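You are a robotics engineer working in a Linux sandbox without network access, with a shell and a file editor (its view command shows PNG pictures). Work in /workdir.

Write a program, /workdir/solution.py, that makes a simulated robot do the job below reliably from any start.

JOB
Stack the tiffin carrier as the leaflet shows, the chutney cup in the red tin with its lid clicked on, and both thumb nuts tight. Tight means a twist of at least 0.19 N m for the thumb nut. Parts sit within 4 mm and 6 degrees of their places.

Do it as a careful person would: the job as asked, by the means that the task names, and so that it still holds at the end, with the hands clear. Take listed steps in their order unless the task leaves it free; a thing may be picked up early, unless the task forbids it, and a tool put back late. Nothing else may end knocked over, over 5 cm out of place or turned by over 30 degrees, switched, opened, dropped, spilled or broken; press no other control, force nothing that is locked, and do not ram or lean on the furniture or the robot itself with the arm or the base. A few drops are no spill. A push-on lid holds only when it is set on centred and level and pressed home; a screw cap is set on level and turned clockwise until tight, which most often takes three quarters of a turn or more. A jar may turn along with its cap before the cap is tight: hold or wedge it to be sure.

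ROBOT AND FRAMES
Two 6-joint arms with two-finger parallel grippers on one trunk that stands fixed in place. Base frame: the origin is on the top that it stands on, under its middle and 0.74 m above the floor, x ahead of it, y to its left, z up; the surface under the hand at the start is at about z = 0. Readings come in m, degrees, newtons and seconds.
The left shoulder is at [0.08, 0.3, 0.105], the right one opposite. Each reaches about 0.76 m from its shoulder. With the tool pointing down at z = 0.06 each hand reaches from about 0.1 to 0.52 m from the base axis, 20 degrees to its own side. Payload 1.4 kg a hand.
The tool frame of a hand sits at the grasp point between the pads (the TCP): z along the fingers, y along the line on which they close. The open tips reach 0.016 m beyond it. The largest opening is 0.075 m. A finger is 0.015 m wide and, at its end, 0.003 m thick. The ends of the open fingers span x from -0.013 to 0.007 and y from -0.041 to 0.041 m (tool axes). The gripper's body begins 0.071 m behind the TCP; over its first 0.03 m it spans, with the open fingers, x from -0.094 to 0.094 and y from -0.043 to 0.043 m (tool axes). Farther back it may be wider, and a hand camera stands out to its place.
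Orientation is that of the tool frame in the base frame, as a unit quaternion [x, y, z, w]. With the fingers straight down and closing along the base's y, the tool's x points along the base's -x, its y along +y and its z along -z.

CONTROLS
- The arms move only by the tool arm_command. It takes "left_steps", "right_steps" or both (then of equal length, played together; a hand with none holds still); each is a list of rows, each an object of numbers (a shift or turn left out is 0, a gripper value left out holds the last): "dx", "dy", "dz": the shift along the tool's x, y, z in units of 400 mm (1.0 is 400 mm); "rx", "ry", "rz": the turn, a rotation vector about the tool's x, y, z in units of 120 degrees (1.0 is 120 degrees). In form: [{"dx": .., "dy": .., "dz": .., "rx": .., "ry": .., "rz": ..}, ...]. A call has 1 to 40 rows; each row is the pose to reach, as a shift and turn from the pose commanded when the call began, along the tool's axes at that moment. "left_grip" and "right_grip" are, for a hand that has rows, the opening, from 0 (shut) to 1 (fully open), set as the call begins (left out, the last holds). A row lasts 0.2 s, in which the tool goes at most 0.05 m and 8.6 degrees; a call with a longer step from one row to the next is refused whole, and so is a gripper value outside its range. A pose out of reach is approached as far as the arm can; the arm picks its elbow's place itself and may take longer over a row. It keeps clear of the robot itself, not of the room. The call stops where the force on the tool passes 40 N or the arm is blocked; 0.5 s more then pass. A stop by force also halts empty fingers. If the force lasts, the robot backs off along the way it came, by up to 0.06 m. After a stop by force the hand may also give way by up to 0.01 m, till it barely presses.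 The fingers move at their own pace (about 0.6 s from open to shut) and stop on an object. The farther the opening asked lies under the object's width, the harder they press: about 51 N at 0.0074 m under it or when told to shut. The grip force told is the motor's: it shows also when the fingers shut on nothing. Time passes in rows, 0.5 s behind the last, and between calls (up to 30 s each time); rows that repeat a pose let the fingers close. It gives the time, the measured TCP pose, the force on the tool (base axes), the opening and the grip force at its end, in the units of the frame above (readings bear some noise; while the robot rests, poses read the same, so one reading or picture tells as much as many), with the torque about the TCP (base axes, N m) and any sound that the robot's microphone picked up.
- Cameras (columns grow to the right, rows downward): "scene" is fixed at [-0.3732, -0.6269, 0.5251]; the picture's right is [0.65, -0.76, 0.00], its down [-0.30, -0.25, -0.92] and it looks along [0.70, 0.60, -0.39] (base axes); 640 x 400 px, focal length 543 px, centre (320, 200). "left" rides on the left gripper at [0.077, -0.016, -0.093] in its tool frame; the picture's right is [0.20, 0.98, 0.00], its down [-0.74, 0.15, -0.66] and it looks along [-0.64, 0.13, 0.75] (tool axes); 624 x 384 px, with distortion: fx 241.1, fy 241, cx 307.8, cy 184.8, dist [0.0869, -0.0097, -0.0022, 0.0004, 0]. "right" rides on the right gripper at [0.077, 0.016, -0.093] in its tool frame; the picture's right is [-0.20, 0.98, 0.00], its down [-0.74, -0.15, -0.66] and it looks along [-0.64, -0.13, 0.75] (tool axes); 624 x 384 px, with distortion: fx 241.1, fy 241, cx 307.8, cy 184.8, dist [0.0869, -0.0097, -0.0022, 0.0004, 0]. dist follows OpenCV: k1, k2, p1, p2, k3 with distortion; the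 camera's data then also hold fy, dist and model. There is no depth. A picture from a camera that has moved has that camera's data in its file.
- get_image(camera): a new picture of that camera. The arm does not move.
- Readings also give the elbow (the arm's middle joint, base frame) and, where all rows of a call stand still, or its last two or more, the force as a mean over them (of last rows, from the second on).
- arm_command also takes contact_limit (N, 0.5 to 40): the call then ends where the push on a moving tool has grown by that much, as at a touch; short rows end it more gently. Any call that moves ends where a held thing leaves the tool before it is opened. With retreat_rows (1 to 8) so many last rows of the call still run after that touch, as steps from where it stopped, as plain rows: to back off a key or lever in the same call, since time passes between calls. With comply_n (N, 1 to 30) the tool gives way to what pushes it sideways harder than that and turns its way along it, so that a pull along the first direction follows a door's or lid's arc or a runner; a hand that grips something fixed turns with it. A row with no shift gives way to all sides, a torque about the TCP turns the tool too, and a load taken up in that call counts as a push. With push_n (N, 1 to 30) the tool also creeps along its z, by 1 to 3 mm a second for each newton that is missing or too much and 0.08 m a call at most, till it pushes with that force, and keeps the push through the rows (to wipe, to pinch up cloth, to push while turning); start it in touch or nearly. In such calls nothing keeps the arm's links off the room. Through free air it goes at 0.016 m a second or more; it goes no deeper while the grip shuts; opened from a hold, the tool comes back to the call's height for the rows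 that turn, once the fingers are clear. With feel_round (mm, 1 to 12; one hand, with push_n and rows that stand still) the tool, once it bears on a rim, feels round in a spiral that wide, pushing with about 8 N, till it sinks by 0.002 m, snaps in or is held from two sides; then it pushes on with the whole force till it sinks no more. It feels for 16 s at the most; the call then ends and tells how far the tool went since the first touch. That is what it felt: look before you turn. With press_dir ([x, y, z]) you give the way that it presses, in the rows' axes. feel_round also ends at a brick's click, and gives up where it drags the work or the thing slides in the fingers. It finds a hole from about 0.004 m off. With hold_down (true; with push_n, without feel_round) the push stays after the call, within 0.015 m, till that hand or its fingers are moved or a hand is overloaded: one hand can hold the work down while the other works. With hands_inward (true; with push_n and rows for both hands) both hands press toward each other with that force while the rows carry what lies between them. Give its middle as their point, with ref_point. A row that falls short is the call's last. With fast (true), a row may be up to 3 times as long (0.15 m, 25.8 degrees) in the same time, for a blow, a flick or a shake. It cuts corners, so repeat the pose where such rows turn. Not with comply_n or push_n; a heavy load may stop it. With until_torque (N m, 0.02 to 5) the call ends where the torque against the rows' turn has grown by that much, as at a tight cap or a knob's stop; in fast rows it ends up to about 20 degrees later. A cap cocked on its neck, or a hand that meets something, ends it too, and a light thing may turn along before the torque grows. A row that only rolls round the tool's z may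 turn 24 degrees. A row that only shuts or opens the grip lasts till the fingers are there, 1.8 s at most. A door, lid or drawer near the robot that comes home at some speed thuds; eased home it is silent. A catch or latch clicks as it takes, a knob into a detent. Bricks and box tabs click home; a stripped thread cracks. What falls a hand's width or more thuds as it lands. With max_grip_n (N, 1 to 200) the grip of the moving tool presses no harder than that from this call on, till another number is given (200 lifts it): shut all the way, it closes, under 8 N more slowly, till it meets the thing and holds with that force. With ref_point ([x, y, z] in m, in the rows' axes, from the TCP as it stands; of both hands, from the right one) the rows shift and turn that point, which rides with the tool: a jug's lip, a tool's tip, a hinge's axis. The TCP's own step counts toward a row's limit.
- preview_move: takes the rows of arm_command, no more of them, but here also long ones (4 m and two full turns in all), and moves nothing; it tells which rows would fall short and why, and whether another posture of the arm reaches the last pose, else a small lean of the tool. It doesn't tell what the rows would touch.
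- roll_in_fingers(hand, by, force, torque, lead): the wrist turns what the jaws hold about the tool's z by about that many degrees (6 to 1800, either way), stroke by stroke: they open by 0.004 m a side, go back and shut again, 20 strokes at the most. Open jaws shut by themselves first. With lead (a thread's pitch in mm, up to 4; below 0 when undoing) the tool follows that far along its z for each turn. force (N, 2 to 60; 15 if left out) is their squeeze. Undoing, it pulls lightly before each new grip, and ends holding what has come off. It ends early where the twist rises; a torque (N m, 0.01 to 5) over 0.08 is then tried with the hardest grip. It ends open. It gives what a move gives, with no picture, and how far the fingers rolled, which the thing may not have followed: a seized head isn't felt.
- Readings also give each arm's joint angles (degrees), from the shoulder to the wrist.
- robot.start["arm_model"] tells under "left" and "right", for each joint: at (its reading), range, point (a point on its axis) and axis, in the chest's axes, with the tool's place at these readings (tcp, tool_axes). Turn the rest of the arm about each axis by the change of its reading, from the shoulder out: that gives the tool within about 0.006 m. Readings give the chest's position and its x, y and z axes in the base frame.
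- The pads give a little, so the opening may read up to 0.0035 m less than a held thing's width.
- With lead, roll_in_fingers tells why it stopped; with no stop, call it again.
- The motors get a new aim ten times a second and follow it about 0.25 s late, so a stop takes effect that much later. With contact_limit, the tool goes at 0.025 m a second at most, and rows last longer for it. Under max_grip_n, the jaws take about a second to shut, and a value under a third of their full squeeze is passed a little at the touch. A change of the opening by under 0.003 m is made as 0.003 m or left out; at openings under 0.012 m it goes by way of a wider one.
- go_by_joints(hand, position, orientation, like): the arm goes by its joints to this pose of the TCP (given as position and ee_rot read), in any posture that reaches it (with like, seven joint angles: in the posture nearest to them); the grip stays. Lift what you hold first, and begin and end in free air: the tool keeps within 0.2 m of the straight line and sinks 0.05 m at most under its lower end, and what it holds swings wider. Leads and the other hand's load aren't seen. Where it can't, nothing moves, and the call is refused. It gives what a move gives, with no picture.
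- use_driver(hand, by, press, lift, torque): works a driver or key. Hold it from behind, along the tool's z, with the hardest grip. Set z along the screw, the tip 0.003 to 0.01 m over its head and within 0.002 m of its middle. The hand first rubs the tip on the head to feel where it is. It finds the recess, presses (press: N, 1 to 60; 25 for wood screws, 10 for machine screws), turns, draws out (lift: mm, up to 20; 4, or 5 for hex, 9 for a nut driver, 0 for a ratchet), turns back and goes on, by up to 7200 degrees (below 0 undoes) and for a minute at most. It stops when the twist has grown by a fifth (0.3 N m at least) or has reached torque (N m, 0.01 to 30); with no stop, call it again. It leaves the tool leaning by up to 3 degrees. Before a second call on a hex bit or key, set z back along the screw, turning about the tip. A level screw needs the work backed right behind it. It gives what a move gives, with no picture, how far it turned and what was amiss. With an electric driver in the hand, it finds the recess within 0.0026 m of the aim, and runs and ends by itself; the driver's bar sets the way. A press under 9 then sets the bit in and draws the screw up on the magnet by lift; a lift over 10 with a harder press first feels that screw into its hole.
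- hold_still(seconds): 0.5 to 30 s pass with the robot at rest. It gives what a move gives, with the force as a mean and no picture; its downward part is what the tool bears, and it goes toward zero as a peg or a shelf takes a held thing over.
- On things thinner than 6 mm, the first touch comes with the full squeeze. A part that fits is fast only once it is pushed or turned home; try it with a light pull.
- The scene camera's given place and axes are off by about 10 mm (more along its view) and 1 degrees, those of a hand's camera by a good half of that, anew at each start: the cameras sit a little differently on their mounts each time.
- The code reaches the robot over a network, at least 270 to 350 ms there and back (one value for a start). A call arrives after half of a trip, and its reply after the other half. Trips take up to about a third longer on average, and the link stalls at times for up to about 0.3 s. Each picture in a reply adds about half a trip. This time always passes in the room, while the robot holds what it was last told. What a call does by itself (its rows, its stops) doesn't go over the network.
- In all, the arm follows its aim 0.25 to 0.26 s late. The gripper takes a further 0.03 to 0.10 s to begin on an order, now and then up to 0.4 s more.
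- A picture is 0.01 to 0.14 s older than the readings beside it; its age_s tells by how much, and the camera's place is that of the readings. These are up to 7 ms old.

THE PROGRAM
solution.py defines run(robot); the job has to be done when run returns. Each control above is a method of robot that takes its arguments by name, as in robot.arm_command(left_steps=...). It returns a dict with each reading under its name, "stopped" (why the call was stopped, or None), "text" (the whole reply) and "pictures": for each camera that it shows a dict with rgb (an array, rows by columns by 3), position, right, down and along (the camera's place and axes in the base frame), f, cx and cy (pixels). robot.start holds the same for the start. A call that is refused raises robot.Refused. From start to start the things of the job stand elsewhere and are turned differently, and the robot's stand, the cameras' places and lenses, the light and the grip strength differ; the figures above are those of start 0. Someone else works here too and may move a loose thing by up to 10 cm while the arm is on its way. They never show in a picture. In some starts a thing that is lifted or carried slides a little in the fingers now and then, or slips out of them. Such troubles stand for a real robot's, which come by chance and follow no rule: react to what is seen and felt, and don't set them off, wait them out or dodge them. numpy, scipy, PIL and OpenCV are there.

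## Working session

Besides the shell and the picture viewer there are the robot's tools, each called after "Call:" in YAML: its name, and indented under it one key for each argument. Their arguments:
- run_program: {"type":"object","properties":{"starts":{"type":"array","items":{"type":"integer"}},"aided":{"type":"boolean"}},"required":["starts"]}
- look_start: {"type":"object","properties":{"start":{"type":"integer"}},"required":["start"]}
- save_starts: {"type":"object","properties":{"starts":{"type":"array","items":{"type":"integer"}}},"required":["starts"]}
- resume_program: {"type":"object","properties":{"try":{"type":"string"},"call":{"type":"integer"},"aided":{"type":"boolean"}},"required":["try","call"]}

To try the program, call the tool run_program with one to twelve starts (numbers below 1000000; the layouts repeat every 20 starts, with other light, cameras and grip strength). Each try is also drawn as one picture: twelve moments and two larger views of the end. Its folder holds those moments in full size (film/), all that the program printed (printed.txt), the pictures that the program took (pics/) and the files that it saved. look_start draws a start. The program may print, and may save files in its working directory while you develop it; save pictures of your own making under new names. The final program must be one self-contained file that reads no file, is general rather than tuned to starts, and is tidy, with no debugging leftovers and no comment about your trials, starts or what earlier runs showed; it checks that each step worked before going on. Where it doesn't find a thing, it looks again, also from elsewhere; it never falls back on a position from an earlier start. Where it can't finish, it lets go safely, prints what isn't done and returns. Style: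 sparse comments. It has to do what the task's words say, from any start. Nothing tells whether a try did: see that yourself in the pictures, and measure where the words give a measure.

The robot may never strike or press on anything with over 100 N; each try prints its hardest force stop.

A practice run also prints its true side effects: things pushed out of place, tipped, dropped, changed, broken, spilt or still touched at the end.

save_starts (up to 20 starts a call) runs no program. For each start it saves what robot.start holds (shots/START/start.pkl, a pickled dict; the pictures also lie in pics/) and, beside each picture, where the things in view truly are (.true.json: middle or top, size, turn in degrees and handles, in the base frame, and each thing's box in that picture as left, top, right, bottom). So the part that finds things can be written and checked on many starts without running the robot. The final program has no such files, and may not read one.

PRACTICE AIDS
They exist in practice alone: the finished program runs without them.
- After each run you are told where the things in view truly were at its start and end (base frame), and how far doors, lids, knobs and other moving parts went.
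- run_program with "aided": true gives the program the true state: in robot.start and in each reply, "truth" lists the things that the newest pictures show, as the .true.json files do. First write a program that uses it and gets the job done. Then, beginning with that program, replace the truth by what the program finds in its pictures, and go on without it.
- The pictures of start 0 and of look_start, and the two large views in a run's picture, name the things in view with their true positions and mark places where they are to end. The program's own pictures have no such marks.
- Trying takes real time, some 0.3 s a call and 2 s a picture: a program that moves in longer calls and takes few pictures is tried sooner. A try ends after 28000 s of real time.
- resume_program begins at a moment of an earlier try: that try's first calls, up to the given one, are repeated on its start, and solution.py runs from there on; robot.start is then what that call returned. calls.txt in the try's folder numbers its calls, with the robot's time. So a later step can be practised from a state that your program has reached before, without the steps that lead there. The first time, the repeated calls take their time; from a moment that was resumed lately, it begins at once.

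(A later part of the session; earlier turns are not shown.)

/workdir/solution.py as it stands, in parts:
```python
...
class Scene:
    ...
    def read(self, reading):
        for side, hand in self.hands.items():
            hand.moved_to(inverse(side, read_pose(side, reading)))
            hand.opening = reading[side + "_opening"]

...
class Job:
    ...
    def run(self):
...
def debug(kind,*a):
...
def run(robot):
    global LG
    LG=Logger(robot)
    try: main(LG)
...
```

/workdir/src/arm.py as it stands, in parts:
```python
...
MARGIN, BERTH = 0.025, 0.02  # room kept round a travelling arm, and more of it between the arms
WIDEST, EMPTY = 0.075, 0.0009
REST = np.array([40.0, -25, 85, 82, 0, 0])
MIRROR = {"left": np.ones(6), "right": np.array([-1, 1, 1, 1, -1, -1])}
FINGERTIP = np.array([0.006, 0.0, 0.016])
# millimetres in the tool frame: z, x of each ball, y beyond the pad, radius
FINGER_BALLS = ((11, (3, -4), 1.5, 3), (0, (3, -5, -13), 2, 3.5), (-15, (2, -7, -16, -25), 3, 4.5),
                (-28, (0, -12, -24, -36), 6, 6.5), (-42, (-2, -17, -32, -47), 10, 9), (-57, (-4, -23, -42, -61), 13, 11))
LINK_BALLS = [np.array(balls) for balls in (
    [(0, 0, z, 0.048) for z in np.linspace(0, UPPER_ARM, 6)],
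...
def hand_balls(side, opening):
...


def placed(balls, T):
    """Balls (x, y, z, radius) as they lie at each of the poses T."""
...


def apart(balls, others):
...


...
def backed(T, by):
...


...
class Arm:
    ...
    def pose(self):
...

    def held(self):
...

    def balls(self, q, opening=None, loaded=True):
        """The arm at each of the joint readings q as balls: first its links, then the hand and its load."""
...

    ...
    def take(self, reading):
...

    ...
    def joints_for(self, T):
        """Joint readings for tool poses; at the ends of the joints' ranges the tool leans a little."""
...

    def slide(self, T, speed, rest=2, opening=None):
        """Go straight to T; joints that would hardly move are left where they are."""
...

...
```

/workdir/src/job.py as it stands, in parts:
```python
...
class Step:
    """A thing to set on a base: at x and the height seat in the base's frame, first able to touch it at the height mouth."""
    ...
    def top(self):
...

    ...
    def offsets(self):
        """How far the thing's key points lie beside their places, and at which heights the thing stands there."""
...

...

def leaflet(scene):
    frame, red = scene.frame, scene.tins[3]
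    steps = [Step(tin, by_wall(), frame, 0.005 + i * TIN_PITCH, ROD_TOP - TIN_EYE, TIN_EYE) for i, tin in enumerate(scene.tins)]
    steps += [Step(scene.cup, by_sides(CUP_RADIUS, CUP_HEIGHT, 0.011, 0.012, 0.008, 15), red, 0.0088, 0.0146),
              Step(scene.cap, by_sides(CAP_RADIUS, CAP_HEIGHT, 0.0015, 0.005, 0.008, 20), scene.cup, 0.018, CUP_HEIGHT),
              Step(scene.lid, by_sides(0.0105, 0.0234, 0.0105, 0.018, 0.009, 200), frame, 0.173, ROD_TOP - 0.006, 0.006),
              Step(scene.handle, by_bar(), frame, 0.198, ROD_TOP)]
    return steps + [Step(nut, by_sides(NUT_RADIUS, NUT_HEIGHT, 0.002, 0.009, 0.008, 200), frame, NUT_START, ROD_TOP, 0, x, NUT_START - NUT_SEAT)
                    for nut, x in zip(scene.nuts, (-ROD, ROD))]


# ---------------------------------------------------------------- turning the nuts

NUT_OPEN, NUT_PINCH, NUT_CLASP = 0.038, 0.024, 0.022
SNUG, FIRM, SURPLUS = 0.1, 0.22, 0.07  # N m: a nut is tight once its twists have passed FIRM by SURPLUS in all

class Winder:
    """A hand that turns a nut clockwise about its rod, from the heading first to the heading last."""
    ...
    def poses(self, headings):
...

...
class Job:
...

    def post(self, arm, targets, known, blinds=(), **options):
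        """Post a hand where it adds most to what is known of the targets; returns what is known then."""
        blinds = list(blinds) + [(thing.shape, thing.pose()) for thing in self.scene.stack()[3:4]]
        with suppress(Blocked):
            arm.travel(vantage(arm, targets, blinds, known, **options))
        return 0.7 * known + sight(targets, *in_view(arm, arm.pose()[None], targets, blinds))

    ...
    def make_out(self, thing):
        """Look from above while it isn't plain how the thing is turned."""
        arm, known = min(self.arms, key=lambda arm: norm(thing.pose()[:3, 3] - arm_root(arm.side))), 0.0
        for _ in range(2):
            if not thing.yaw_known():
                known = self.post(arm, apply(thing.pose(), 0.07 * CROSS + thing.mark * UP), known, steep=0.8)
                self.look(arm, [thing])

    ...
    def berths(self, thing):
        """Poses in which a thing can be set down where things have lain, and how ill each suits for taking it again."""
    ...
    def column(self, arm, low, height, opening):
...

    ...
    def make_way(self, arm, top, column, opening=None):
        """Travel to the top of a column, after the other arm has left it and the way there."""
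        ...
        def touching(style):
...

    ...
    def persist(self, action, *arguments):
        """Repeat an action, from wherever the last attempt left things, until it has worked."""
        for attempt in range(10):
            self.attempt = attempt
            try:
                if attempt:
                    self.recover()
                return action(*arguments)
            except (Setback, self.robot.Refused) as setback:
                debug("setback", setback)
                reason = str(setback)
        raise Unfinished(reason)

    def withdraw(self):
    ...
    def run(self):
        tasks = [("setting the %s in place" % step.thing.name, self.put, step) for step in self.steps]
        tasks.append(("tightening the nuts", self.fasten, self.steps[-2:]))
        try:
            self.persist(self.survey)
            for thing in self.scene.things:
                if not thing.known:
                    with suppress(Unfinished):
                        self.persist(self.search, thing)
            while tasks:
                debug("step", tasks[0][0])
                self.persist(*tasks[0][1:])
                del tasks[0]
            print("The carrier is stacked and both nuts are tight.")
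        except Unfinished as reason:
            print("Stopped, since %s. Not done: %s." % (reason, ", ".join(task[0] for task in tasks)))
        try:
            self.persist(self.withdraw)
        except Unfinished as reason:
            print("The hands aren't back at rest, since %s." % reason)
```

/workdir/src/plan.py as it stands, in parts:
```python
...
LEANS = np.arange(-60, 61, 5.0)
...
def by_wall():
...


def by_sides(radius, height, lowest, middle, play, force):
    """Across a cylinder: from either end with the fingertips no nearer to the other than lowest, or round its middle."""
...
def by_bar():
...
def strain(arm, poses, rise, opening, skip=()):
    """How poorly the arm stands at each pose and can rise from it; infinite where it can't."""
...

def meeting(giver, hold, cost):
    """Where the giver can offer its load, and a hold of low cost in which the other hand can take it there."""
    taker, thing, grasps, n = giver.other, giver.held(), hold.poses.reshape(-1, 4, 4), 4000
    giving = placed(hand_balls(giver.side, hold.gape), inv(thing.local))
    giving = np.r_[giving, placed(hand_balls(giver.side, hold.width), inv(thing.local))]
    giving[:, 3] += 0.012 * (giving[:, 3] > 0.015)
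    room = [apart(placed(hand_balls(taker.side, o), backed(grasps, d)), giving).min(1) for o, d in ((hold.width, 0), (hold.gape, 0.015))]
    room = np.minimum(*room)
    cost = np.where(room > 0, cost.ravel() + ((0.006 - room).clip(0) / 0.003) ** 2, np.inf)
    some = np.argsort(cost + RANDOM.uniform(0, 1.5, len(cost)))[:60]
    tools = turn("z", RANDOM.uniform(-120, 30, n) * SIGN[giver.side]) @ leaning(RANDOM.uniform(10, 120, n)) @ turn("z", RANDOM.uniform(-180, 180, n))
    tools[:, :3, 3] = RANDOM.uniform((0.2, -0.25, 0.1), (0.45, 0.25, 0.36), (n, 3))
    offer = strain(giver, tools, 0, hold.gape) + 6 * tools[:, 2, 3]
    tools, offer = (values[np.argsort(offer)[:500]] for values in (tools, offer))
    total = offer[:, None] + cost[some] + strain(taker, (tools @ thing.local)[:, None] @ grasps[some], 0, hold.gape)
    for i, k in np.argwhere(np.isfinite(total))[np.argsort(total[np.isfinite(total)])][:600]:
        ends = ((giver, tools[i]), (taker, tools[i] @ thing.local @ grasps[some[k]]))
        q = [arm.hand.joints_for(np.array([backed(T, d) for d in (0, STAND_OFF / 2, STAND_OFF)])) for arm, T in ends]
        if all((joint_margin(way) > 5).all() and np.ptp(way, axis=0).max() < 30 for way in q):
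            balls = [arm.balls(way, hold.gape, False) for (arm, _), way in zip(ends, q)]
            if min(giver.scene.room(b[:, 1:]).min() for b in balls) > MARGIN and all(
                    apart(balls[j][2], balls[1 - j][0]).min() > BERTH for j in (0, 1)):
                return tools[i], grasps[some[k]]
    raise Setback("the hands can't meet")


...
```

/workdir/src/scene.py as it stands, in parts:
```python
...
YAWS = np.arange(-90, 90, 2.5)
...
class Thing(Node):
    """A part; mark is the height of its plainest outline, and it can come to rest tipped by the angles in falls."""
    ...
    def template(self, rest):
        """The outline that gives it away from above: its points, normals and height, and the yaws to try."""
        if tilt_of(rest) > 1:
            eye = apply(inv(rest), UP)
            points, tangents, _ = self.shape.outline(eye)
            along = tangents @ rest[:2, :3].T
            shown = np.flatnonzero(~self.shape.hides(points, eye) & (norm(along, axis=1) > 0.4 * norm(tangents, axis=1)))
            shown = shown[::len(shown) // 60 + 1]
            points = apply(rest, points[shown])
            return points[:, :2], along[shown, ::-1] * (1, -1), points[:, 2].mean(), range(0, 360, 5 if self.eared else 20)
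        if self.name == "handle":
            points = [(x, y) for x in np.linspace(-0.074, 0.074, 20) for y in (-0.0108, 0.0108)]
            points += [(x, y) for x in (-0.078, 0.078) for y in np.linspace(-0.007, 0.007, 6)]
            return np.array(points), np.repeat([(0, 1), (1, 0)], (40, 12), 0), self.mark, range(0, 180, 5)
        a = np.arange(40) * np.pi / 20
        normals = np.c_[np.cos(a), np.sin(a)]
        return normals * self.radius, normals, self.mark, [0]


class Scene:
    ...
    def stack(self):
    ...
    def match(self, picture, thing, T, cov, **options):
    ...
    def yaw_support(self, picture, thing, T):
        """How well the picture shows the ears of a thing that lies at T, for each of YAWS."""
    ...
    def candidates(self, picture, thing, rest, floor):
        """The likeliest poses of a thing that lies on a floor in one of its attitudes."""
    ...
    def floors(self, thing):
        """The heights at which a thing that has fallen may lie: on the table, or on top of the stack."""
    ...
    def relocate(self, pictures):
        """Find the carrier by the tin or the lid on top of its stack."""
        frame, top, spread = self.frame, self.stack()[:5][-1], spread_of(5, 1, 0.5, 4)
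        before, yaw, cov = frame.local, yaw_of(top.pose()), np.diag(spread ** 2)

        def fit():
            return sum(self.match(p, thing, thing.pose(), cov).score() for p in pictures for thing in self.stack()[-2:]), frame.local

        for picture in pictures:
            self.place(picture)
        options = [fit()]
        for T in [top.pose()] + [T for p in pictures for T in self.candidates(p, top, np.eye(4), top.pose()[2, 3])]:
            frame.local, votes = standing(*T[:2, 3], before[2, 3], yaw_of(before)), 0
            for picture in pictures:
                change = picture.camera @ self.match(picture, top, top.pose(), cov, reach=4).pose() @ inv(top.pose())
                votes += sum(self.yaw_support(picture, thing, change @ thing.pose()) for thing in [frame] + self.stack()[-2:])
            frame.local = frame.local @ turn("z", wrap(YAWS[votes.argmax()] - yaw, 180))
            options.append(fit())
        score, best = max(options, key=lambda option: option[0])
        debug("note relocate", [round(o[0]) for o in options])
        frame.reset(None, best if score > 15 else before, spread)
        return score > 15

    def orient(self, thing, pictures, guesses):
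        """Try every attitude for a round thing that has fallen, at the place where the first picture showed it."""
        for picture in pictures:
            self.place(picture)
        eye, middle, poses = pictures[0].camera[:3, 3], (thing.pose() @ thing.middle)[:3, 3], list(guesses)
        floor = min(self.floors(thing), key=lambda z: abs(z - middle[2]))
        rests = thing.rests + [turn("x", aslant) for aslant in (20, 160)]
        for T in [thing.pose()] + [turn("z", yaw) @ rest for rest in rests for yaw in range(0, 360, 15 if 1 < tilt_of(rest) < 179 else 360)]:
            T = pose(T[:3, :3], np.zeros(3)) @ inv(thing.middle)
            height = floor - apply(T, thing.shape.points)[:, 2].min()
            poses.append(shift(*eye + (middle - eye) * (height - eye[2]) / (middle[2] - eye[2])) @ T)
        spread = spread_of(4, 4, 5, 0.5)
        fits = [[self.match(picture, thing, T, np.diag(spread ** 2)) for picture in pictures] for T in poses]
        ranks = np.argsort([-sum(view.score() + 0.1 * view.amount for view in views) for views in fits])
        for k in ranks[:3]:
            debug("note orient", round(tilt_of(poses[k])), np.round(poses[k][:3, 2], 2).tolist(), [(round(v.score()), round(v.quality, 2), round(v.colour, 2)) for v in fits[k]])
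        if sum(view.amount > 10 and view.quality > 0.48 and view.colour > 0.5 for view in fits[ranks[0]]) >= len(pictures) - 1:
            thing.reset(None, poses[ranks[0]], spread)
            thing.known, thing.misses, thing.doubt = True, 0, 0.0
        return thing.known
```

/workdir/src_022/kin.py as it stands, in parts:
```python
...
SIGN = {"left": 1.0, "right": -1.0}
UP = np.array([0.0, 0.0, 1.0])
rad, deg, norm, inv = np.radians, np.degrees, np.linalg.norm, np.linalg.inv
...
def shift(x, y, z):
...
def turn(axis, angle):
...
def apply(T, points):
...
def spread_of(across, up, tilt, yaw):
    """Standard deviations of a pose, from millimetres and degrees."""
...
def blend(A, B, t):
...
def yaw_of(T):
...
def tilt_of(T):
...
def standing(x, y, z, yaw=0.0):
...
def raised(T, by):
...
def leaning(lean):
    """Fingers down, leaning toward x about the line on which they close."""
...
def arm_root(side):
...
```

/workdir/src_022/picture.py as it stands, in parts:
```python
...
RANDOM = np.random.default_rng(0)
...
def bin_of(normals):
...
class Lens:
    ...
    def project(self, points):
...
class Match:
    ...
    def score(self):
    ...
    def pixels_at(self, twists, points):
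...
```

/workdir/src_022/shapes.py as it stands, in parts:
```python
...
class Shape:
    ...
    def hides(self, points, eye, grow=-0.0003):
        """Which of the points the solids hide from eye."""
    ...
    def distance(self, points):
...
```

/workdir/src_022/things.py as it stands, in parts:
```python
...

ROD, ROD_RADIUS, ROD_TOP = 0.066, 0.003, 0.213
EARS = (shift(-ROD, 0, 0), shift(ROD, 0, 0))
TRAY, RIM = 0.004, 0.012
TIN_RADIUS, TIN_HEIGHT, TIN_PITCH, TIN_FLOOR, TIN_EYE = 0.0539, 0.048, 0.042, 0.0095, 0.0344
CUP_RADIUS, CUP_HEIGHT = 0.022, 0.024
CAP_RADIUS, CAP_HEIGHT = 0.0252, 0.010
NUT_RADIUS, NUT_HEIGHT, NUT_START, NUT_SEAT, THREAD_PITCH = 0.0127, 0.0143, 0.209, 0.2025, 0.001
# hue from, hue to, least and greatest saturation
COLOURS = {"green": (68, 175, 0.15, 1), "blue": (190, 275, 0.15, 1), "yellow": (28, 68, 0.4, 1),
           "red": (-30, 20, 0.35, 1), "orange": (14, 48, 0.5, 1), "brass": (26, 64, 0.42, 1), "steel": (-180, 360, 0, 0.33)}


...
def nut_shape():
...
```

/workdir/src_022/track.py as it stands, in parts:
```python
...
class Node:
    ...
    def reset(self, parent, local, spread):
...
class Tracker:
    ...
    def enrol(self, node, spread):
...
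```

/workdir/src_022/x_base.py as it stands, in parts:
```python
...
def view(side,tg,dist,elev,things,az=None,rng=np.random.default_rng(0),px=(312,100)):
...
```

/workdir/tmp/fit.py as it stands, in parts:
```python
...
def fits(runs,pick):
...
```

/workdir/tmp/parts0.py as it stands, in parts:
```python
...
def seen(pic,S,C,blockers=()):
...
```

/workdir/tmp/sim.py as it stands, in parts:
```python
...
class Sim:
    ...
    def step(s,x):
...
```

```bash
cd /workdir; cat > final.py <<'EOF'
# builds the final solution from src/, without the development hooks
import ast,re,sys,collections
names='kin shapes things picture track scene arm plan job'.split()
text=''.join(open(f'/workdir/src/{n}.py').read() for n in names)
text='\n'.join(l for l in text.split('\n') if not l.strip().startswith('debug('))
head='''"""Stacks a tiffin carrier and tightens its thumb nuts.

Models of the parts are fitted to the edges in the hand cameras' pictures, and one filter keeps their poses together
with the errors of the arms. Each part is taken, lined up under the eyes of both hands, set down and checked.
"""

'''
text=head+text.rstrip('\n')+'\n\n\ndef run(robot):\n    Job(robot).run()\n'
tree=ast.parse(text);assert 'debug' not in text
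open(sys.argv[1] if len(sys.argv)>1 else '/workdir/solution.py','w').write(text)
loads=collections.Counter(n.id for n in ast.walk(tree) if isinstance(n,ast.Name) and isinstance(n.ctx,ast.Load))
attrs=collections.Counter(n.attr for n in ast.walk(tree) if isinstance(n,ast.Attribute) and isinstance(n.ctx,ast.Load))
for n in ast.walk(tree):
    if isinstance(n,(ast.FunctionDef,ast.ClassDef)) and not loads[n.name] and not attrs[n.name] and not n.name.startswith('__'):print('unused def',n.name)
    if isinstance(n,ast.Attribute) and isinstance(n.ctx,ast.Store) and not attrs[n.attr]:print('unused attr',n.attr,n.lineno)
    if isinstance(n,ast.Name) and isinstance(n.ctx,ast.Store) and not loads[n.id] and n.id!='_':print('unused name',n.id,n.lineno)
    if isinstance(n,ast.FunctionDef):
        used={m.id for m in ast.walk(n) if isinstance(m,ast.Name) and isinstance(m.ctx,ast.Load)}
        for m in ast.walk(n):
            if isinstance(m,ast.Name) and isinstance(m.ctx,ast.Store) and m.id not in used and m.id!='_':print('unused local',n.name,m.id)
        for a in n.args.args:
            if a.arg not in used and a.arg!='self':print('unused arg',n.name,a.arg)
    if isinstance(n,(ast.Import,ast.ImportFrom)):
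        for a in n.names:
            if not loads[a.asname or a.name]:print('unused import',a.name)
L=text.split('\n');print(len(L),'lines; over 130:',sum(len(l)>130 for l in L),'over 120:',sum(len(l)>120 for l in L),'max',max(map(len,L)))
EOF
python final.py tmp/final_test.py; awk 'length>125 {print FILENAME":"FNR": "$0}' src/{kin,shapes,things,picture,track,scene,arm,plan,job}.py | grep -v "debug(" | cut -c1-220; cat tmp/allA.txt tmp/allB.txt
```

```text
src/picture.py:59:         u, v = (np.clip(pixels[..., i, None] + (0.5 + normals[:, i, None] * steps).astype(np.float32), 0, size - 1).astype(np.int32)
src/picture.py:61:         votes = self.ridges.take((bin_of(normals)[:, None].astype(np.int32) * rows + v) * columns + u) * (np.exp(-0.5 * (steps / spread) ** 2) / 100)
src/picture.py:194:         return self.picture.project((points @ R.transpose(0, 2, 1) + apply(self.start, twists[:, :3])[:, None]).astype(np.float32))
src/picture.py:198:         support = self.picture.edges.support(self.pixels_at(tries @ root.T, self.points[::every]), self.normals[::every], level)
src/track.py:100:         """No match is trusted beyond floor, a spread about the middle of its points, and a small one less in its distance."""
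src/scene.py:100:         self.nuts = [Thing(tracker, name + " thumb nut", nut_shape(), NUT_RADIUS, NUT_HEIGHT, NUT_HEIGHT, 0.2, False, [42, 90, 180])
src/scene.py:229:         """But for its boss, a nut that has fallen looks the same either way up; turn it over if the boss shows at the other end."""
src/scene.py:290:         return [T for floor in self.floors(thing) for rest in thing.rests for T in self.candidates(picture, thing, rest, floor)]
src/scene.py:308:                     T = T @ turn("z", YAWS[self.yaw_support(picture, thing, picture.camera @ match.pose()).argmax()] - yaw_of(T))
src/scene.py:331:             return sum(self.match(p, thing, thing.pose(), cov).score() for p in pictures for thing in self.stack()[-2:]), frame.local
src/scene.py:340:                 votes += sum(self.yaw_support(picture, thing, change @ thing.pose()) for thing in [frame] + self.stack()[-2:])
src/scene.py:355:         for T in [thing.pose()] + [turn("z", yaw) @ rest for rest in rests for yaw in range(0, 360, 15 if 1 < tilt_of(rest) < 179 else 360)]:
src/scene.py:364:         if sum(view.amount > 10 and view.quality > 0.48 and view.colour > 0.5 for view in fits[ranks[0]]) >= len(pictures) - 1:
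src/arm.py:106:         trunk = np.concatenate([balls[:, :4], np.broadcast_to((*arm_root(self.side)[:2], 0.035, 0.055), balls[:, :1].shape)], 1)
src/arm.py:202:         path = self.joints_for(np.array([blend(start, T, t) for t in np.linspace(0, 1, int(max(far, angle / 300) / speed / 0.2) + 2)[1:]]))
src/arm.py:262:             options[arm.side + "_steps"] = [dict(zip(("dx", "dy", "dz", "rx", "ry", "rz"), step)) for step in steps[:count, i].tolist()]
src/plan.py:36:     styles = shift(0, 0, 0.034) @ turn("x", tilt) @ leaning(lean) @ shift(0.002, 0, np.where(np.abs(tilt) > 60, -0.012, -0.004))
src/plan.py:59:     room = [apart(placed(hand_balls(taker.side, o), backed(grasps, d)), giving).min(1) for o, d in ((hold.width, 0), (hold.gape, 0.015))]
src/plan.py:63:     tools = turn("z", RANDOM.uniform(-120, 30, n) * SIGN[giver.side]) @ leaning(RANDOM.uniform(10, 120, n)) @ turn("z", RANDOM.uniform(-180, 180, n))
src/plan.py:83:     across = (np.eye(3) - rays[..., None] * rays[..., None, :] / length[..., None] ** 2) * (seen[..., None] / length ** 2)[..., None]
src/plan.py:104:     tools = turn("z", heading + RANDOM.uniform(-90, 90, n)) @ leaning(RANDOM.uniform(0, 100, n)) @ turn("z", RANDOM.uniform(-180, 180, n))
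src/job.py:12:         self.thing, self.hold, self.base, self.seat, self.mouth, self.x, self.thread = thing, hold, base, seat, mouth, x, thread
src/job.py:64:         return (np.diag(G @ self.thing.tracker.cov @ G.T) < spread_of(*((3, 3, 6, 360) if self.thread else (2, 1.2, 1.6, 360))) ** 2).all()
src/job.py:69:     steps = [Step(tin, by_wall(), frame, 0.005 + i * TIN_PITCH, ROD_TOP - TIN_EYE, TIN_EYE) for i, tin in enumerate(scene.tins)]
src/job.py:74:     return steps + [Step(nut, by_sides(NUT_RADIUS, NUT_HEIGHT, 0.002, 0.009, 0.008, 200), frame, NUT_START, ROD_TOP, 0, x, NUT_START - NUT_SEAT)
src/job.py:150:     """A winder for each nut, with the widest sweeps that keep the hands clear of each other, less a spare share at each end."""
src/job.py:167:                 options.append((sweep - a - b, [Winder(arm, step, styles[style], *(headings[k] - sweep * np.array([spare, 1 - spare])))
src/job.py:245:                 arm = sorted((arm for arm in self.arms if not arm.held()), key=lambda arm: norm(spot - arm_root(arm.side)))[second_choice]
src/job.py:361:             tips = [(x, s * (hold.gape / 2 + y), 0.013) for x in (-0.008, -0.001, 0.006) for y in (-0.002, 0.001, 0.004) for s in (-1, 1)]
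src/job.py:390:         poses = np.reshape([standing(*spot, TRAY, yaw) @ rest for spot in spots for yaw in range(0, 360, 30) for rest in thing.rests], (-1, 4, 4))
src/job.py:392:         return poses, 3 * (1 - poses[:, :3, 2] @ (-0.3, 0, 1)) + ((poses[:, :2, 3] - (0.33, 0)) ** 2).sum(1) / 0.25 ** 2 + 10 * tight
src/job.py:401:             cost = take[some] + (unfit[:, None] + strain(arm, berths[:, None] @ grasps, 0.06, step.hold.loose, [step.thing])).min(0, initial=np.inf)
src/job.py:454:         thing.reset(arm.hand.tool, shift(0, (inv(grasp) - local)[1, 3], 0) @ local, spread_of(2, 2, 3, 3 if thing.eared else 0.3))
src/job.py:561:                 arm.slide(raised(arm.pose(), max(step.mouth - depth, step.seat - depth / 4) - step.offsets()[1].mean()), 0.008)
src/job.py:738:         """Turn a nut bit by bit until it is tight, while the helper steadies the carrier by the other; returns how far that took."""
L4 0-11 sim 1326s cpu 323s bump 0 nuts [(0.35), (0.37)] placed [1, 1, 1, 1, 1, 1, 1, 1, 1, 1] 
     relay blue tin [(1.58), (5.36)] 
     SIM landed blue tin [201.5 221.2 4. -119.9 0. ]
L19 0-11 sim 1447s cpu 355s bump 0 nuts [(0.39), (0.35)] placed [1, 1, 1, 1, 1, 1, 1, 1, 1, 1]Traceback (most recent call last):
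  File "/workdir/final.py", line 14, in <module>
    tree=ast.parse(text);assert 'debug' not in text
    return compile(source, filename, mode, flags,
                   _feature_version=feature_version, optimize=optimize)
  File "<unknown>", line 1141
    if sum(view.amount > 10 and view.quality > 0.48 and view.colour > 0.5 for view in fits[ranks[0]]) >= len(pictures) - 1:
    ^^
IndentationError: expected an indented block after 'for' statement on line 1140
```

```bash
cd /workdir; awk 'length>120 && length<=125 {print FILENAME":"FNR": "$0}' src/{kin,shapes,things,picture,track,scene,arm,plan,job}.py | grep -v "debug(" | cut -c1-220
```

```text
src/things.py:15:            "red": (-30, 20, 0.35, 1), "orange": (14, 48, 0.5, 1), "brass": (26, 64, 0.42, 1), "steel": (-180, 360, 0, 0.33)}
src/things.py:50:         shape.path([(s * x, y, 0.004) for x, y in ((0.059, -0.0114), (0.0777, -0.0114), (0.0777, 0.0114), (0.059, 0.0114))])
src/picture.py:140:         J = np.stack([((self.project(apply(C, points + e * 1e-5)) - pixels) * normals).sum(1) for e in np.eye(3)], 1) / 1e-5
src/picture.py:199:         return tries[np.argsort((tries ** 2).sum(1) * (1 if level > 1 else 0.5) - every * support @ self.weights[::every])]
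src/track.py:50:         self.slots = tracker.enrol(self, np.array([0.45, 0.45, 0.45, 2.4, 1.7, 2.4, 0.0013, 0.0013, 0.0013, 0.05, 0.15]))
src/scene.py:76:             shown = np.flatnonzero(~self.shape.hides(points, eye) & (norm(along, axis=1) > 0.4 * norm(tangents, axis=1)))
src/scene.py:79:             return points[:, :2], along[shown, ::-1] * (1, -1), points[:, 2].mean(), range(0, 360, 5 if self.eared else 20)
src/scene.py:130:                 near = (np.hypot(x - T[0, 3], y - T[1, 3]) < 0.12 + radius) & (z < T[2, 3] + thing.height + 0.04 + radius)
src/scene.py:131:                 room[near] = np.minimum(room[near], thing.shape.distance(apply(inv(T), balls[near][:, :3])) - radius[near])
src/scene.py:321:             thing.reset(None, T, spread / 1.5 if thing.tumbled else spread_of(5 * tilt, up, 0.4, 4 if thing.eared else 0.5))
src/arm.py:18:                 (-28, (0, -12, -24, -36), 6, 6.5), (-42, (-2, -17, -32, -47), 10, 9), (-57, (-4, -23, -42, -61), 13, 11))
src/arm.py:44:     balls += [(-44, 0, -115, 38), (-44, 0, -150, 38), (80, -16 * SIGN[side], -98, 28), (45, 0, -112, 20), (15, 0, -120, 20)]
src/plan.py:24:     """Across a cylinder: from either end with the fingertips no nearer to the other than lowest, or round its middle."""
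src/plan.py:25:     drop = np.maximum(*(x * np.sin(rad(LEANS)) + z * np.cos(rad(LEANS)) for x, z in ((0.0055, 0.0025), (-0.008, -0.0025))))
src/plan.py:85:     J = np.concatenate([np.broadcast_to(np.eye(3), (len(targets), 3, 3)), swing[..., None] / norm(swing, axis=1).mean()], 2)
src/job.py:9:     """A thing to set on a base: at x and the height seat in the base's frame, first able to touch it at the height mouth."""
src/job.py:16:         self.snags = (thing.shape.distance(balls[:, :3]) < balls[:, 3] + 0.001).reshape(*hold.poses.shape[:2], -1).any(-1)
src/job.py:40:             return np.array([(s * x, 0, z) for s in (-1, 1) for x, z in ((ROD, eye - 0.02), (ROD + 0.014, eye + 0.003))])
src/job.py:72:               Step(scene.lid, by_sides(0.0105, 0.0234, 0.0105, 0.018, 0.009, 200), frame, 0.173, ROD_TOP - 0.006, 0.006),
src/job.py:197:         """Take a picture and return the things that it shows; loose ones that have left their places are sought in it."""
src/job.py:766:         self.make_way(first.arm, first.backed(0.035), self.column(first.arm, first.backed(0.035), 0, NUT_OPEN), NUT_OPEN)
```

```bash
cd /workdir; cp -r src src_023; cat > tmp/e7.py <<'EOF'
import ast
F={n:open(f'/workdir/src/{n}.py').read() for n in 'things picture track scene arm plan job'.split()}
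def sub(f,old,new):
    assert F[f].count(old)==1,(f,old,F[f].count(old));F[f]=F[f].replace(old,new)
sub('things','''"yellow": (28, 68, 0.4, 1),
           "red": (-30, 20, 0.35, 1), "orange": (14, 48, 0.5, 1), "brass": (26, 64, 0.42, 1), "steel"''','''"yellow": (28, 68, 0.4, 1),
           "red": (-30, 20, 0.35, 1), "orange": (14, 48, 0.5, 1), "brass": (26, 64, 0.42, 1),
           "steel"''')
sub('things','''        shape.path([(s * x, y, 0.004) for x, y in ((0.059, -0.0114), (0.0777, -0.0114), (0.0777, 0.0114), (0.059, 0.0114))])''','''        tab = ((0.059, -0.0114), (0.0777, -0.0114), (0.0777, 0.0114), (0.059, 0.0114))
        shape.path([(s * x, y, 0.004) for x, y in tab])''')
sub('picture','''        u, v = (np.clip(pixels[..., i, None] + (0.5 + normals[:, i, None] * steps).astype(np.float32), 0, size - 1).astype(np.int32)
                for i, size in enumerate((columns, rows)))
        votes = self.ridges.take((bin_of(normals)[:, None].astype(np.int32) * rows + v) * columns + u) * (np.exp(-0.5 * (steps / spread) ** 2) / 100)
        votes *= votes
''','''        u, v = (pixels[..., i, None] + (0.5 + normals[:, i, None] * steps).astype(np.float32) for i in (0, 1))
        u, v = np.clip(u, 0, columns - 1).astype(np.int32), np.clip(v, 0, rows - 1).astype(np.int32)
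        votes = self.ridges.take((bin_of(normals)[:, None].astype(np.int32) * rows + v) * columns + u)
        votes = (votes * (np.exp(-0.5 * (steps / spread) ** 2) / 100)) ** 2
''')
sub('picture','''        J = np.stack([((self.project(apply(C, points + e * 1e-5)) - pixels) * normals).sum(1) for e in np.eye(3)], 1) / 1e-5
''','''        moved = (self.project(apply(C, points + step)) for step in 1e-5 * np.eye(3))
        J = np.stack([((there - pixels) * normals).sum(1) for there in moved], 1) / 1e-5
''')
sub('picture','''        return self.picture.project((points @ R.transpose(0, 2, 1) + apply(self.start, twists[:, :3])[:, None]).astype(np.float32))
''','''        points = points @ R.transpose(0, 2, 1) + apply(self.start, twists[:, :3])[:, None]
        return self.picture.project(points.astype(np.float32))
''')
sub('picture','''        support = self.picture.edges.support(self.pixels_at(tries @ root.T, self.points[::every]), self.normals[::every], level)
        return tries[np.argsort((tries ** 2).sum(1) * (1 if level > 1 else 0.5) - every * support @ self.weights[::every])]
''','''        pixels = self.pixels_at(tries @ root.T, self.points[::every])
        support = every * self.picture.edges.support(pixels, self.normals[::every], level) @ self.weights[::every]
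        return tries[np.argsort((tries ** 2).sum(1) * (1 if level > 1 else 0.5) - support)]
''')
sub('track','''        self.slots = tracker.enrol(self, np.array([0.45, 0.45, 0.45, 2.4, 1.7, 2.4, 0.0013, 0.0013, 0.0013, 0.05, 0.15]))
''','''        self.slots = tracker.enrol(self, np.r_[[0.45] * 3, 2.4, 1.7, 2.4, [0.0013] * 3, 0.05, 0.15])
''')
sub('track','''"""No match is trusted beyond floor, a spread about the middle of its points, and a small one less in its distance."""''','''"""No match is trusted beyond floor, a spread about its middle, and a small one less in its distance."""''')
sub('scene','''            shown = np.flatnonzero(~self.shape.hides(points, eye) & (norm(along, axis=1) > 0.4 * norm(tangents, axis=1)))
''','''            level = norm(along, axis=1) > 0.4 * norm(tangents, axis=1)
            shown = np.flatnonzero(level & ~self.shape.hides(points, eye))
''')
sub('scene','''            points = apply(rest, points[shown])
            return points[:, :2], along[shown, ::-1] * (1, -1), points[:, 2].mean(), range(0, 360, 5 if self.eared else 20)
''','''            points, yaws = apply(rest, points[shown]), range(0, 360, 5 if self.eared else 20)
            return points[:, :2], along[shown, ::-1] * (1, -1), points[:, 2].mean(), yaws
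''')
sub('scene','''        self.nuts = [Thing(tracker, name + " thumb nut", nut_shape(), NUT_RADIUS, NUT_HEIGHT, NUT_HEIGHT, 0.2, False, [42, 90, 180])
                     for name in ("first", "second")]
''','''        self.nuts = [Thing(tracker, name, nut_shape(), NUT_RADIUS, NUT_HEIGHT, NUT_HEIGHT, 0.2, False, [42, 90, 180])
                     for name in ("first thumb nut", "second thumb nut")]
''')
sub('scene','''                near = (np.hypot(x - T[0, 3], y - T[1, 3]) < 0.12 + radius) & (z < T[2, 3] + thing.height + 0.04 + radius)
                room[near] = np.minimum(room[near], thing.shape.distance(apply(inv(T), balls[near][:, :3])) - radius[near])
''','''                near = np.hypot(x - T[0, 3], y - T[1, 3]) < 0.12 + radius
                near &= z < T[2, 3] + thing.height + 0.04 + radius
                way = thing.shape.distance(apply(inv(T), balls[near][:, :3])) - radius[near]
                room[near] = np.minimum(room[near], way)
''')
sub('scene','''"""But for its boss, a nut that has fallen looks the same either way up; turn it over if the boss shows at the other end."""''','''"""Only its boss tells which way up a nut lies; turn the estimate over if the boss shows at the other end."""''')
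sub('scene','''        return [T for floor in self.floors(thing) for rest in thing.rests for T in self.candidates(picture, thing, rest, floor)]
''','''        return [T for floor in self.floors(thing) for rest in thing.rests
                for T in self.candidates(picture, thing, rest, floor)]
''')
sub('scene','''                    T = T @ turn("z", YAWS[self.yaw_support(picture, thing, picture.camera @ match.pose()).argmax()] - yaw_of(T))
''','''                    votes = self.yaw_support(picture, thing, picture.camera @ match.pose())
                    T = T @ turn("z", YAWS[votes.argmax()] - yaw_of(T))
''')
sub('scene','''            thing.reset(None, T, spread / 1.5 if thing.tumbled else spread_of(5 * tilt, up, 0.4, 4 if thing.eared else 0.5))
''','''            upright = spread_of(5 * tilt, up, 0.4, 4 if thing.eared else 0.5)
            thing.reset(None, T, spread / 1.5 if thing.tumbled else upright)
''')
sub('scene','''            return sum(self.match(p, thing, thing.pose(), cov).score() for p in pictures for thing in self.stack()[-2:]), frame.local
''','''            return sum(self.match(p, t, t.pose(), cov).score() for p in pictures for t in upper), frame.local
''')
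sub('scene','''        before, yaw, cov = frame.local, yaw_of(top.pose()), np.diag(spread ** 2)
''','''        before, yaw, cov, upper = frame.local, yaw_of(top.pose()), np.diag(spread ** 2), self.stack()[-2:]
''')
sub('scene','for thing in [frame] + self.stack()[-2:])','for thing in [frame] + upper)')
sub('scene','''        for T in [thing.pose()] + [turn("z", yaw) @ rest for rest in rests for yaw in range(0, 360, 15 if 1 < tilt_of(rest) < 179 else 360)]:
''','''        yaws = [range(0, 360, 15) if 1 < tilt_of(rest) < 179 else [0] for rest in rests]
        for T in [thing.pose()] + [turn("z", yaw) @ rest for rest, some in zip(rests, yaws) for yaw in some]:
''')
i=F['scene'].index('        ranks = np.argsort([-sum(view.score()');F['scene']=F['scene'][:i]+'''        best = np.argmax([sum(view.score() + 0.1 * view.amount for view in views) for views in fits])
        debug("note orient", round(tilt_of(poses[best])), [(round(v.score()), round(v.quality, 2), round(v.colour, 2)) for v in fits[best]])
        if sum(view.amount > 10 and view.quality > 0.48 and view.colour > 0.5 for view in fits[best]) >= len(pictures) - 1:
            thing.reset(None, poses[best], spread)
            thing.known, thing.misses, thing.doubt = True, 0, 0.0
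        return thing.known
'''.replace('''        if sum(view.amount > 10 and view.quality > 0.48 and view.colour > 0.5 for view in fits[best]) >= len(pictures) - 1:
''','''        agreeing = sum(view.amount > 10 and view.quality > 0.48 and view.colour > 0.5 for view in fits[best])
        if agreeing >= len(pictures) - 1:
''')
sub('arm','''FINGER_BALLS = ((11, (3, -4), 1.5, 3), (0, (3, -5, -13), 2, 3.5), (-15, (2, -7, -16, -25), 3, 4.5),
                (-28, (0, -12, -24, -36), 6, 6.5), (-42, (-2, -17, -32, -47), 10, 9), (-57, (-4, -23, -42, -61), 13, 11))''','''FINGER_BALLS = ((11, (3, -4), 1.5, 3), (0, (3, -5, -13), 2, 3.5),
                (-15, (2, -7, -16, -25), 3, 4.5), (-28, (0, -12, -24, -36), 6, 6.5),
                (-42, (-2, -17, -32, -47), 10, 9), (-57, (-4, -23, -42, -61), 13, 11))''')
sub('arm','''    balls += [(-44, 0, -115, 38), (-44, 0, -150, 38), (80, -16''','''    balls += [(-44, 0, -115, 38), (-44, 0, -150, 38)]
    balls += [(80, -16''')
sub('arm','''        trunk = np.concatenate([balls[:, :4], np.broadcast_to((*arm_root(self.side)[:2], 0.035, 0.055), balls[:, :1].shape)], 1)
''','''        foot = np.broadcast_to((*arm_root(self.side)[:2], 0.035, 0.055), balls[:, :1].shape)
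        trunk = np.concatenate([balls[:, :4], foot], 1)
''')
sub('arm','''        path = self.joints_for(np.array([blend(start, T, t) for t in np.linspace(0, 1, int(max(far, angle / 300) / speed / 0.2) + 2)[1:]]))
''','''        shares = np.linspace(0, 1, int(max(far, angle / 300) / speed / 0.2) + 2)[1:]
        path = self.joints_for(np.array([blend(start, T, share) for share in shares]))
''')
sub('arm','''[dict(zip(("dx", "dy", "dz", "rx", "ry", "rz"), step)) for''','''[dict(zip(AXES, step)) for''')
sub('arm','''WIDEST, EMPTY = 0.075, 0.0009
''','''WIDEST, EMPTY = 0.075, 0.0009
AXES = ("dx", "dy", "dz", "rx", "ry", "rz")
''')
sub('plan','''"""Across a cylinder: from either end with the fingertips no nearer to the other than lowest, or round its middle."""
    drop = np.maximum(*(x * np.sin(rad(LEANS)) + z * np.cos(rad(LEANS)) for x, z in ((0.0055, 0.0025), (-0.008, -0.0025))))
''','''"""Across a cylinder: from either end with the fingertips no nearer to the other than lowest, or at its middle."""
    s, c = np.sin(rad(LEANS)), np.cos(rad(LEANS))
    drop = np.maximum(0.0055 * s + 0.0025 * c, -0.008 * s - 0.0025 * c)
''')
sub('plan','''    styles = shift(0, 0, 0.034) @ turn("x", tilt) @ leaning(lean) @ shift(0.002, 0, np.where(np.abs(tilt) > 60, -0.012, -0.004))
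''','''    depth = np.where(np.abs(tilt) > 60, 0.012, 0.004)
    styles = shift(0, 0, 0.034) @ turn("x", tilt) @ leaning(lean) @ shift(0.002, 0, -depth)
''')
sub('plan','''    room = [apart(placed(hand_balls(taker.side, o), backed(grasps, d)), giving).min(1) for o, d in ((hold.width, 0), (hold.gape, 0.015))]
    room = np.minimum(*room)
''','''    room = np.minimum(*(apart(placed(hand_balls(taker.side, opening), backed(grasps, by)), giving).min(1)
                        for opening, by in ((hold.width, 0), (hold.gape, 0.015))))
''')
sub('plan','''    tools = turn("z", RANDOM.uniform(-120, 30, n) * SIGN[giver.side]) @ leaning(RANDOM.uniform(10, 120, n)) @ turn("z", RANDOM.uniform(-180, 180, n))
''','''    tools = random_tools(RANDOM.uniform(-120, 30, n) * SIGN[giver.side], 10, 120)
''')
sub('plan','''    tools = turn("z", heading + RANDOM.uniform(-90, 90, n)) @ leaning(RANDOM.uniform(0, 100, n)) @ turn("z", RANDOM.uniform(-180, 180, n))
''','''    tools = random_tools(heading + RANDOM.uniform(-90, 90, n), 0, 100)
''')
sub('plan','''def meeting(giver''','''def random_tools(headings, least, most):
    leans, rolls = RANDOM.uniform(least, most, len(headings)), RANDOM.uniform(-180, 180, len(headings))
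    return turn("z", headings) @ leaning(leans) @ turn("z", rolls)


def meeting(giver''')
sub('plan','''    across = (np.eye(3) - rays[..., None] * rays[..., None, :] / length[..., None] ** 2) * (seen[..., None] / length ** 2)[..., None]
    swing = np.cross(UP, targets - targets.mean(0))
    J = np.concatenate([np.broadcast_to(np.eye(3), (len(targets), 3, 3)), swing[..., None] / norm(swing, axis=1).mean()], 2)
''','''    across = np.eye(3) - rays[..., None] * rays[..., None, :] / length[..., None] ** 2
    across *= (seen[..., None] / length ** 2)[..., None]
    swing = np.cross(UP, targets - targets.mean(0))
    J = np.dstack([np.broadcast_to(np.eye(3), (len(targets), 3, 3)), swing / norm(swing, axis=1).mean()])
''')
sub('job','''"""A thing to set on a base: at x and the height seat in the base's frame, first able to touch it at the height mouth."""''','''"""A thing to set on a base: at x and the height seat in the base's frame; they first meet at the height mouth."""''')
sub('job','''        self.thing, self.hold, self.base, self.seat, self.mouth, self.x, self.thread = thing, hold, base, seat, mouth, x, thread
''','''        self.thing, self.hold, self.base = thing, hold, base
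        self.seat, self.mouth, self.x, self.thread = seat, mouth, x, thread
''')
sub('job','''        self.snags = (thing.shape.distance(balls[:, :3]) < balls[:, 3] + 0.001).reshape(*hold.poses.shape[:2], -1).any(-1)
''','''        touching = thing.shape.distance(balls[:, :3]) < balls[:, 3] + 0.001
        self.snags = touching.reshape(*hold.poses.shape[:2], -1).any(-1)
''')
sub('job','''            return np.array([(s * x, 0, z) for s in (-1, 1) for x, z in ((ROD, eye - 0.02), (ROD + 0.014, eye + 0.003))])
''','''            at_ear = (ROD, eye - 0.02), (ROD + 0.014, eye + 0.003)
            return np.array([(s * x, 0, z) for s in (-1, 1) for x, z in at_ear])
''')
sub('job','''        return (np.diag(G @ self.thing.tracker.cov @ G.T) < spread_of(*((3, 3, 6, 360) if self.thread else (2, 1.2, 1.6, 360))) ** 2).all()
''','''        enough = spread_of(3, 3, 6, 360) if self.thread else spread_of(2, 1.2, 1.6, 360)
        return (np.diag(G @ self.thing.tracker.cov @ G.T) < enough ** 2).all()
''')
i=F['job'].index('def leaflet(scene):');j=F['job'].index('# ---------------------------------------------------------------- turning')
F['job']=F['job'][:i]+'''def leaflet(scene):
    frame, red = scene.frame, scene.tins[3]
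    by_knob = by_sides(0.0105, 0.0234, 0.0105, 0.018, 0.009, 200)
    by_knurl = by_sides(NUT_RADIUS, NUT_HEIGHT, 0.002, 0.009, 0.008, 200)
    steps = [Step(tin, by_wall(), frame, 0.005 + i * TIN_PITCH, ROD_TOP - TIN_EYE, TIN_EYE)
             for i, tin in enumerate(scene.tins)]
    steps += [Step(scene.cup, by_sides(CUP_RADIUS, CUP_HEIGHT, 0.011, 0.012, 0.008, 15), red, 0.0088, 0.0146),
              Step(scene.cap, by_sides(CAP_RADIUS, CAP_HEIGHT, 0.0015, 0.005, 0.008, 20), scene.cup, 0.018, CUP_HEIGHT),
              Step(scene.lid, by_knob, frame, 0.173, ROD_TOP - 0.006, 0.006),
              Step(scene.handle, by_bar(), frame, 0.198, ROD_TOP)]
    return steps + [Step(nut, by_knurl, frame, NUT_START, ROD_TOP, x=x, thread=NUT_START - NUT_SEAT)
                    for nut, x in zip(scene.nuts, (-ROD, ROD))]


'''+F['job'][j:]
sub('job','''"""A winder for each nut, with the widest sweeps that keep the hands clear of each other, less a spare share at each end."""''','''"""A winder for each nut, with the widest sweeps that keep the hands apart, less a spare share at each end."""''')
sub('job','''                options.append((sweep - a - b, [Winder(arm, step, styles[style], *(headings[k] - sweep * np.array([spare, 1 - spare])))
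''','''                ends = sweep * np.array([spare, 1 - spare])
                options.append((sweep - a - b, [Winder(arm, step, styles[style], *(headings[k] - ends))
''')
sub('job','''"""Take a picture and return the things that it shows; loose ones that have left their places are sought in it."""''','''"""Take a picture and return the things that it shows; those that have left their places are sought in it."""''')
sub('job','''                arm = sorted((arm for arm in self.arms if not arm.held()), key=lambda arm: norm(spot - arm_root(arm.side)))[second_choice]
''','''                arm = self.free_arms(spot)[second_choice]
''')
sub('job','''        arm, known = min(self.arms, key=lambda arm: norm(thing.pose()[:3, 3] - arm_root(arm.side))), 0.0
''','''        arm, known = self.free_arms(thing.pose()[:3, 3])[0], 0.0
''')
sub('job','''    def post(self, arm''','''    def free_arms(self, spot):
        """The arms that hold nothing, the one nearest to the spot first."""
        return sorted((arm for arm in self.arms if not arm.held()), key=lambda arm: norm(spot - arm_root(arm.side)))

    def post(self, arm''')
sub('job','''            tips = [(x, s * (hold.gape / 2 + y), 0.013) for x in (-0.008, -0.001, 0.006) for y in (-0.002, 0.001, 0.004) for s in (-1, 1)]
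''','''            tips = [(x, s * (hold.gape / 2 + y), 0.013)
                    for x in (-0.008, -0.001, 0.006) for y in (-0.002, 0.001, 0.004) for s in (-1, 1)]
''')
sub('job','''        poses = np.reshape([standing(*spot, TRAY, yaw) @ rest for spot in spots for yaw in range(0, 360, 30) for rest in thing.rests], (-1, 4, 4))
''','''        poses = np.reshape([standing(*spot, TRAY, yaw) @ rest
                            for spot in spots for yaw in range(0, 360, 30) for rest in thing.rests], (-1, 4, 4))
''')
sub('job','''        return poses, 3 * (1 - poses[:, :3, 2] @ (-0.3, 0, 1)) + ((poses[:, :2, 3] - (0.33, 0)) ** 2).sum(1) / 0.25 ** 2 + 10 * tight
''','''        remote = ((poses[:, :2, 3] - (0.33, 0)) ** 2).sum(1) / 0.25 ** 2
        return poses, 3 * (1 - poses[:, :3, 2] @ (-0.3, 0, 1)) + remote + 10 * tight
''')
sub('job','''            cost = take[some] + (unfit[:, None] + strain(arm, berths[:, None] @ grasps, 0.06, step.hold.loose, [step.thing])).min(0, initial=np.inf)
''','''            setting = unfit[:, None] + strain(arm, berths[:, None] @ grasps, 0.06, step.hold.loose, [step.thing])
            cost = take[some] + setting.min(0, initial=np.inf)
''')
sub('job','''        thing.reset(arm.hand.tool, shift(0, (inv(grasp) - local)[1, 3], 0) @ local, spread_of(2, 2, 3, 3 if thing.eared else 0.3))
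''','''        centred = shift(0, (inv(grasp) - local)[1, 3], 0) @ local
        thing.reset(arm.hand.tool, centred, spread_of(2, 2, 3, 3 if thing.eared else 0.3))
''')
sub('job','''                arm.slide(raised(arm.pose(), max(step.mouth - depth, step.seat - depth / 4) - step.offsets()[1].mean()), 0.008)
''','''                height = max(step.mouth - depth, step.seat - depth / 4)
                arm.slide(raised(arm.pose(), height - step.offsets()[1].mean()), 0.008)
''')
sub('job','''"""Turn a nut bit by bit until it is tight, while the helper steadies the carrier by the other; returns how far that took."""''','''"""Turn a nut bit by bit until it is tight, while the helper holds the other; returns the angle that took."""''')
sub('job','''        self.make_way(first.arm, first.backed(0.035), self.column(first.arm, first.backed(0.035), 0, NUT_OPEN), NUT_OPEN)
''','''        poised = first.backed(0.035)
        self.make_way(first.arm, poised, self.column(first.arm, poised, 0, NUT_OPEN), NUT_OPEN)
''')
sub('job','''                debug("setback", setback)
                reason = str(setback)
''','''                debug("setback", setback)
                reason = str(setback)
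                print("Setback: %s." % reason)
''')
sub('job','''            print("The carrier is stacked and both nuts are tight.")
''','''            twists = tuple(step.peak for step in self.steps[-2:])
            print("The carrier is stacked, the cup's lid has clicked, and the nuts took %.2f and %.2f N m." % twists)
''')
for n,s in F.items():ast.parse(s)
for n,s in F.items():open(f'/workdir/src/{n}.py','w').write(s)
EOF
python tmp/e7.py && python final.py tmp/final_test.py; cat tmp/allA.txt tmp/allB.txt
```

```text
unused name ROD_RADIUS 276
2426 lines; over 130: 0 over 120: 0 max 120
L4 0-11 sim 1326s cpu 323s bump 0 nuts [(0.35), (0.37)] placed [1, 1, 1, 1, 1, 1, 1, 1, 1, 1] 
     relay blue tin [(1.58), (5.36)] 
     SIM landed blue tin [201.5 221.2 4. -119.9 0. ]
L17 0-11 sim 1537s cpu 325s bump -4 nuts [(0.41), (0.31)] placed [1, 1, 1, 1, 1, 1, 1, 1, 1, 1] 
     relay yellow tin [(inf), (0.87)] 
     SIM landed yellow tin [250.7 122.1 4. -149.9 0. ]
L19 0-11 sim 1447s cpu 355s bump 0 nuts [(0.39), (0.35)] placed [1, 1, 1, 1, 1, 1, 1, 1, 1, 1]
```

```bash
cd /workdir; sed -i 's/^ROD, ROD_RADIUS, ROD_TOP = 0.066, 0.003, 0.213/ROD, ROD_TOP = 0.066, 0.213/' src/things.py; grep -n ROD_RADIUS src/*.py tmp/sim.py; sleep 570; cat tmp/allA.txt tmp/allB.txt
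```

```text
L4 0-11 sim 1326s cpu 323s bump 0 nuts [(0.35), (0.37)] placed [1, 1, 1, 1, 1, 1, 1, 1, 1, 1] 
     relay blue tin [(1.58), (5.36)] 
     SIM landed blue tin [201.5 221.2 4. -119.9 0. ]
L17 0-11 sim 1537s cpu 325s bump -4 nuts [(0.41), (0.31)] placed [1, 1, 1, 1, 1, 1, 1, 1, 1, 1] 
     relay yellow tin [(inf), (0.87)] 
     SIM landed yellow tin [250.7 122.1 4. -149.9 0. ]
L18 0-11 sim 1549s cpu 314s bump -4 nuts [(0.31), (0.34)] placed [1, 1, 1, 1, 1, 1, 1, 1, 1, 1]
L19 0-11 sim 1447s cpu 355s bump 0 nuts [(0.39), (0.35)] placed [1, 1, 1, 1, 1, 1, 1, 1, 1, 1]
L12 0-11 sim 1409s cpu 300s bump -5 nuts [(0.38), (0.33)] placed [1, 1, 1, 1, 1, 1, 1, 1, 1, 1] 
     relay handle [(17.43), (5.58)] 
     SIM landed handle [301.3 -290.2 4. 120.2 0. ]
Setback: the cup's lid doesn't click.
Setback: the cup's lid doesn't click.
Setback: the cup's lid doesn't click.
L0 0-11 sim 1819s cpu 426s bump -6 nuts [(0.32), (0.37)] placed [1, 1, 1, 1, 1, 1, 1, 1, 1, 1] 
     setback the cup's lid doesn't click 
     setback the cup's lid doesn't click 
     setback the cup's lid doesn't click
```

```bash
sleep 575; cd /workdir; cat tmp/allA.txt tmp/allB.txt | tail -n +1
```

```text
L4 0-11 sim 1326s cpu 323s bump 0 nuts [(0.35), (0.37)] placed [1, 1, 1, 1, 1, 1, 1, 1, 1, 1] 
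     relay blue tin [(1.58), (5.36)] 
     SIM landed blue tin [201.5 221.2 4. -119.9 0. ]
L17 0-11 sim 1537s cpu 325s bump -4 nuts [(0.41), (0.31)] placed [1, 1, 1, 1, 1, 1, 1, 1, 1, 1] 
     relay yellow tin [(inf), (0.87)] 
     SIM landed yellow tin [250.7 122.1 4. -149.9 0. ]
L18 0-11 sim 1549s cpu 314s bump -4 nuts [(0.31), (0.34)] placed [1, 1, 1, 1, 1, 1, 1, 1, 1, 1]
L7 0-11 sim 1435s cpu 372s bump 0 nuts [(0.39), (0.29)] placed [1, 1, 1, 1, 1, 1, 1, 1, 1, 1] 
     relay yellow tin [(inf), (1.21)] 
     SIM landed yellow tin [249.7 174.3 4. 90.1 0. ]
L8 0-11 sim 1507s cpu 347s bump -6 nuts [(0.4), (0.37)] placed [1, 1, 1, 1, 1, 1, 1, 1, 1, 1]
L19 0-11 sim 1447s cpu 355s bump 0 nuts [(0.39), (0.35)] placed [1, 1, 1, 1, 1, 1, 1, 1, 1, 1]
L12 0-11 sim 1409s cpu 300s bump -5 nuts [(0.38), (0.33)] placed [1, 1, 1, 1, 1, 1, 1, 1, 1, 1] 
     relay handle [(17.43), (5.58)] 
     SIM landed handle [301.3 -290.2 4. 120.2 0. ]
Setback: the cup's lid doesn't click.
Setback: the cup's lid doesn't click.
Setback: the cup's lid doesn't click.
L0 0-11 sim 1819s cpu 426s bump -6 nuts [(0.32), (0.37)] placed [1, 1, 1, 1, 1, 1, 1, 1, 1, 1] 
     setback the cup's lid doesn't click 
     setback the cup's lid doesn't click 
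     setback the cup's lid doesn't click
L1 0-11 sim 1559s cpu 384s bump -6 nuts [(0.39), (0.36)] placed [1, 1, 1, 1, 1, 1, 1, 1, 1, 1]
L2 0-11 sim 1287s cpu 312s bump 0 nuts [(0.38), (0.3)] placed [1, 1, 1, 1, 1, 1, 1, 1, 1, 1]
```

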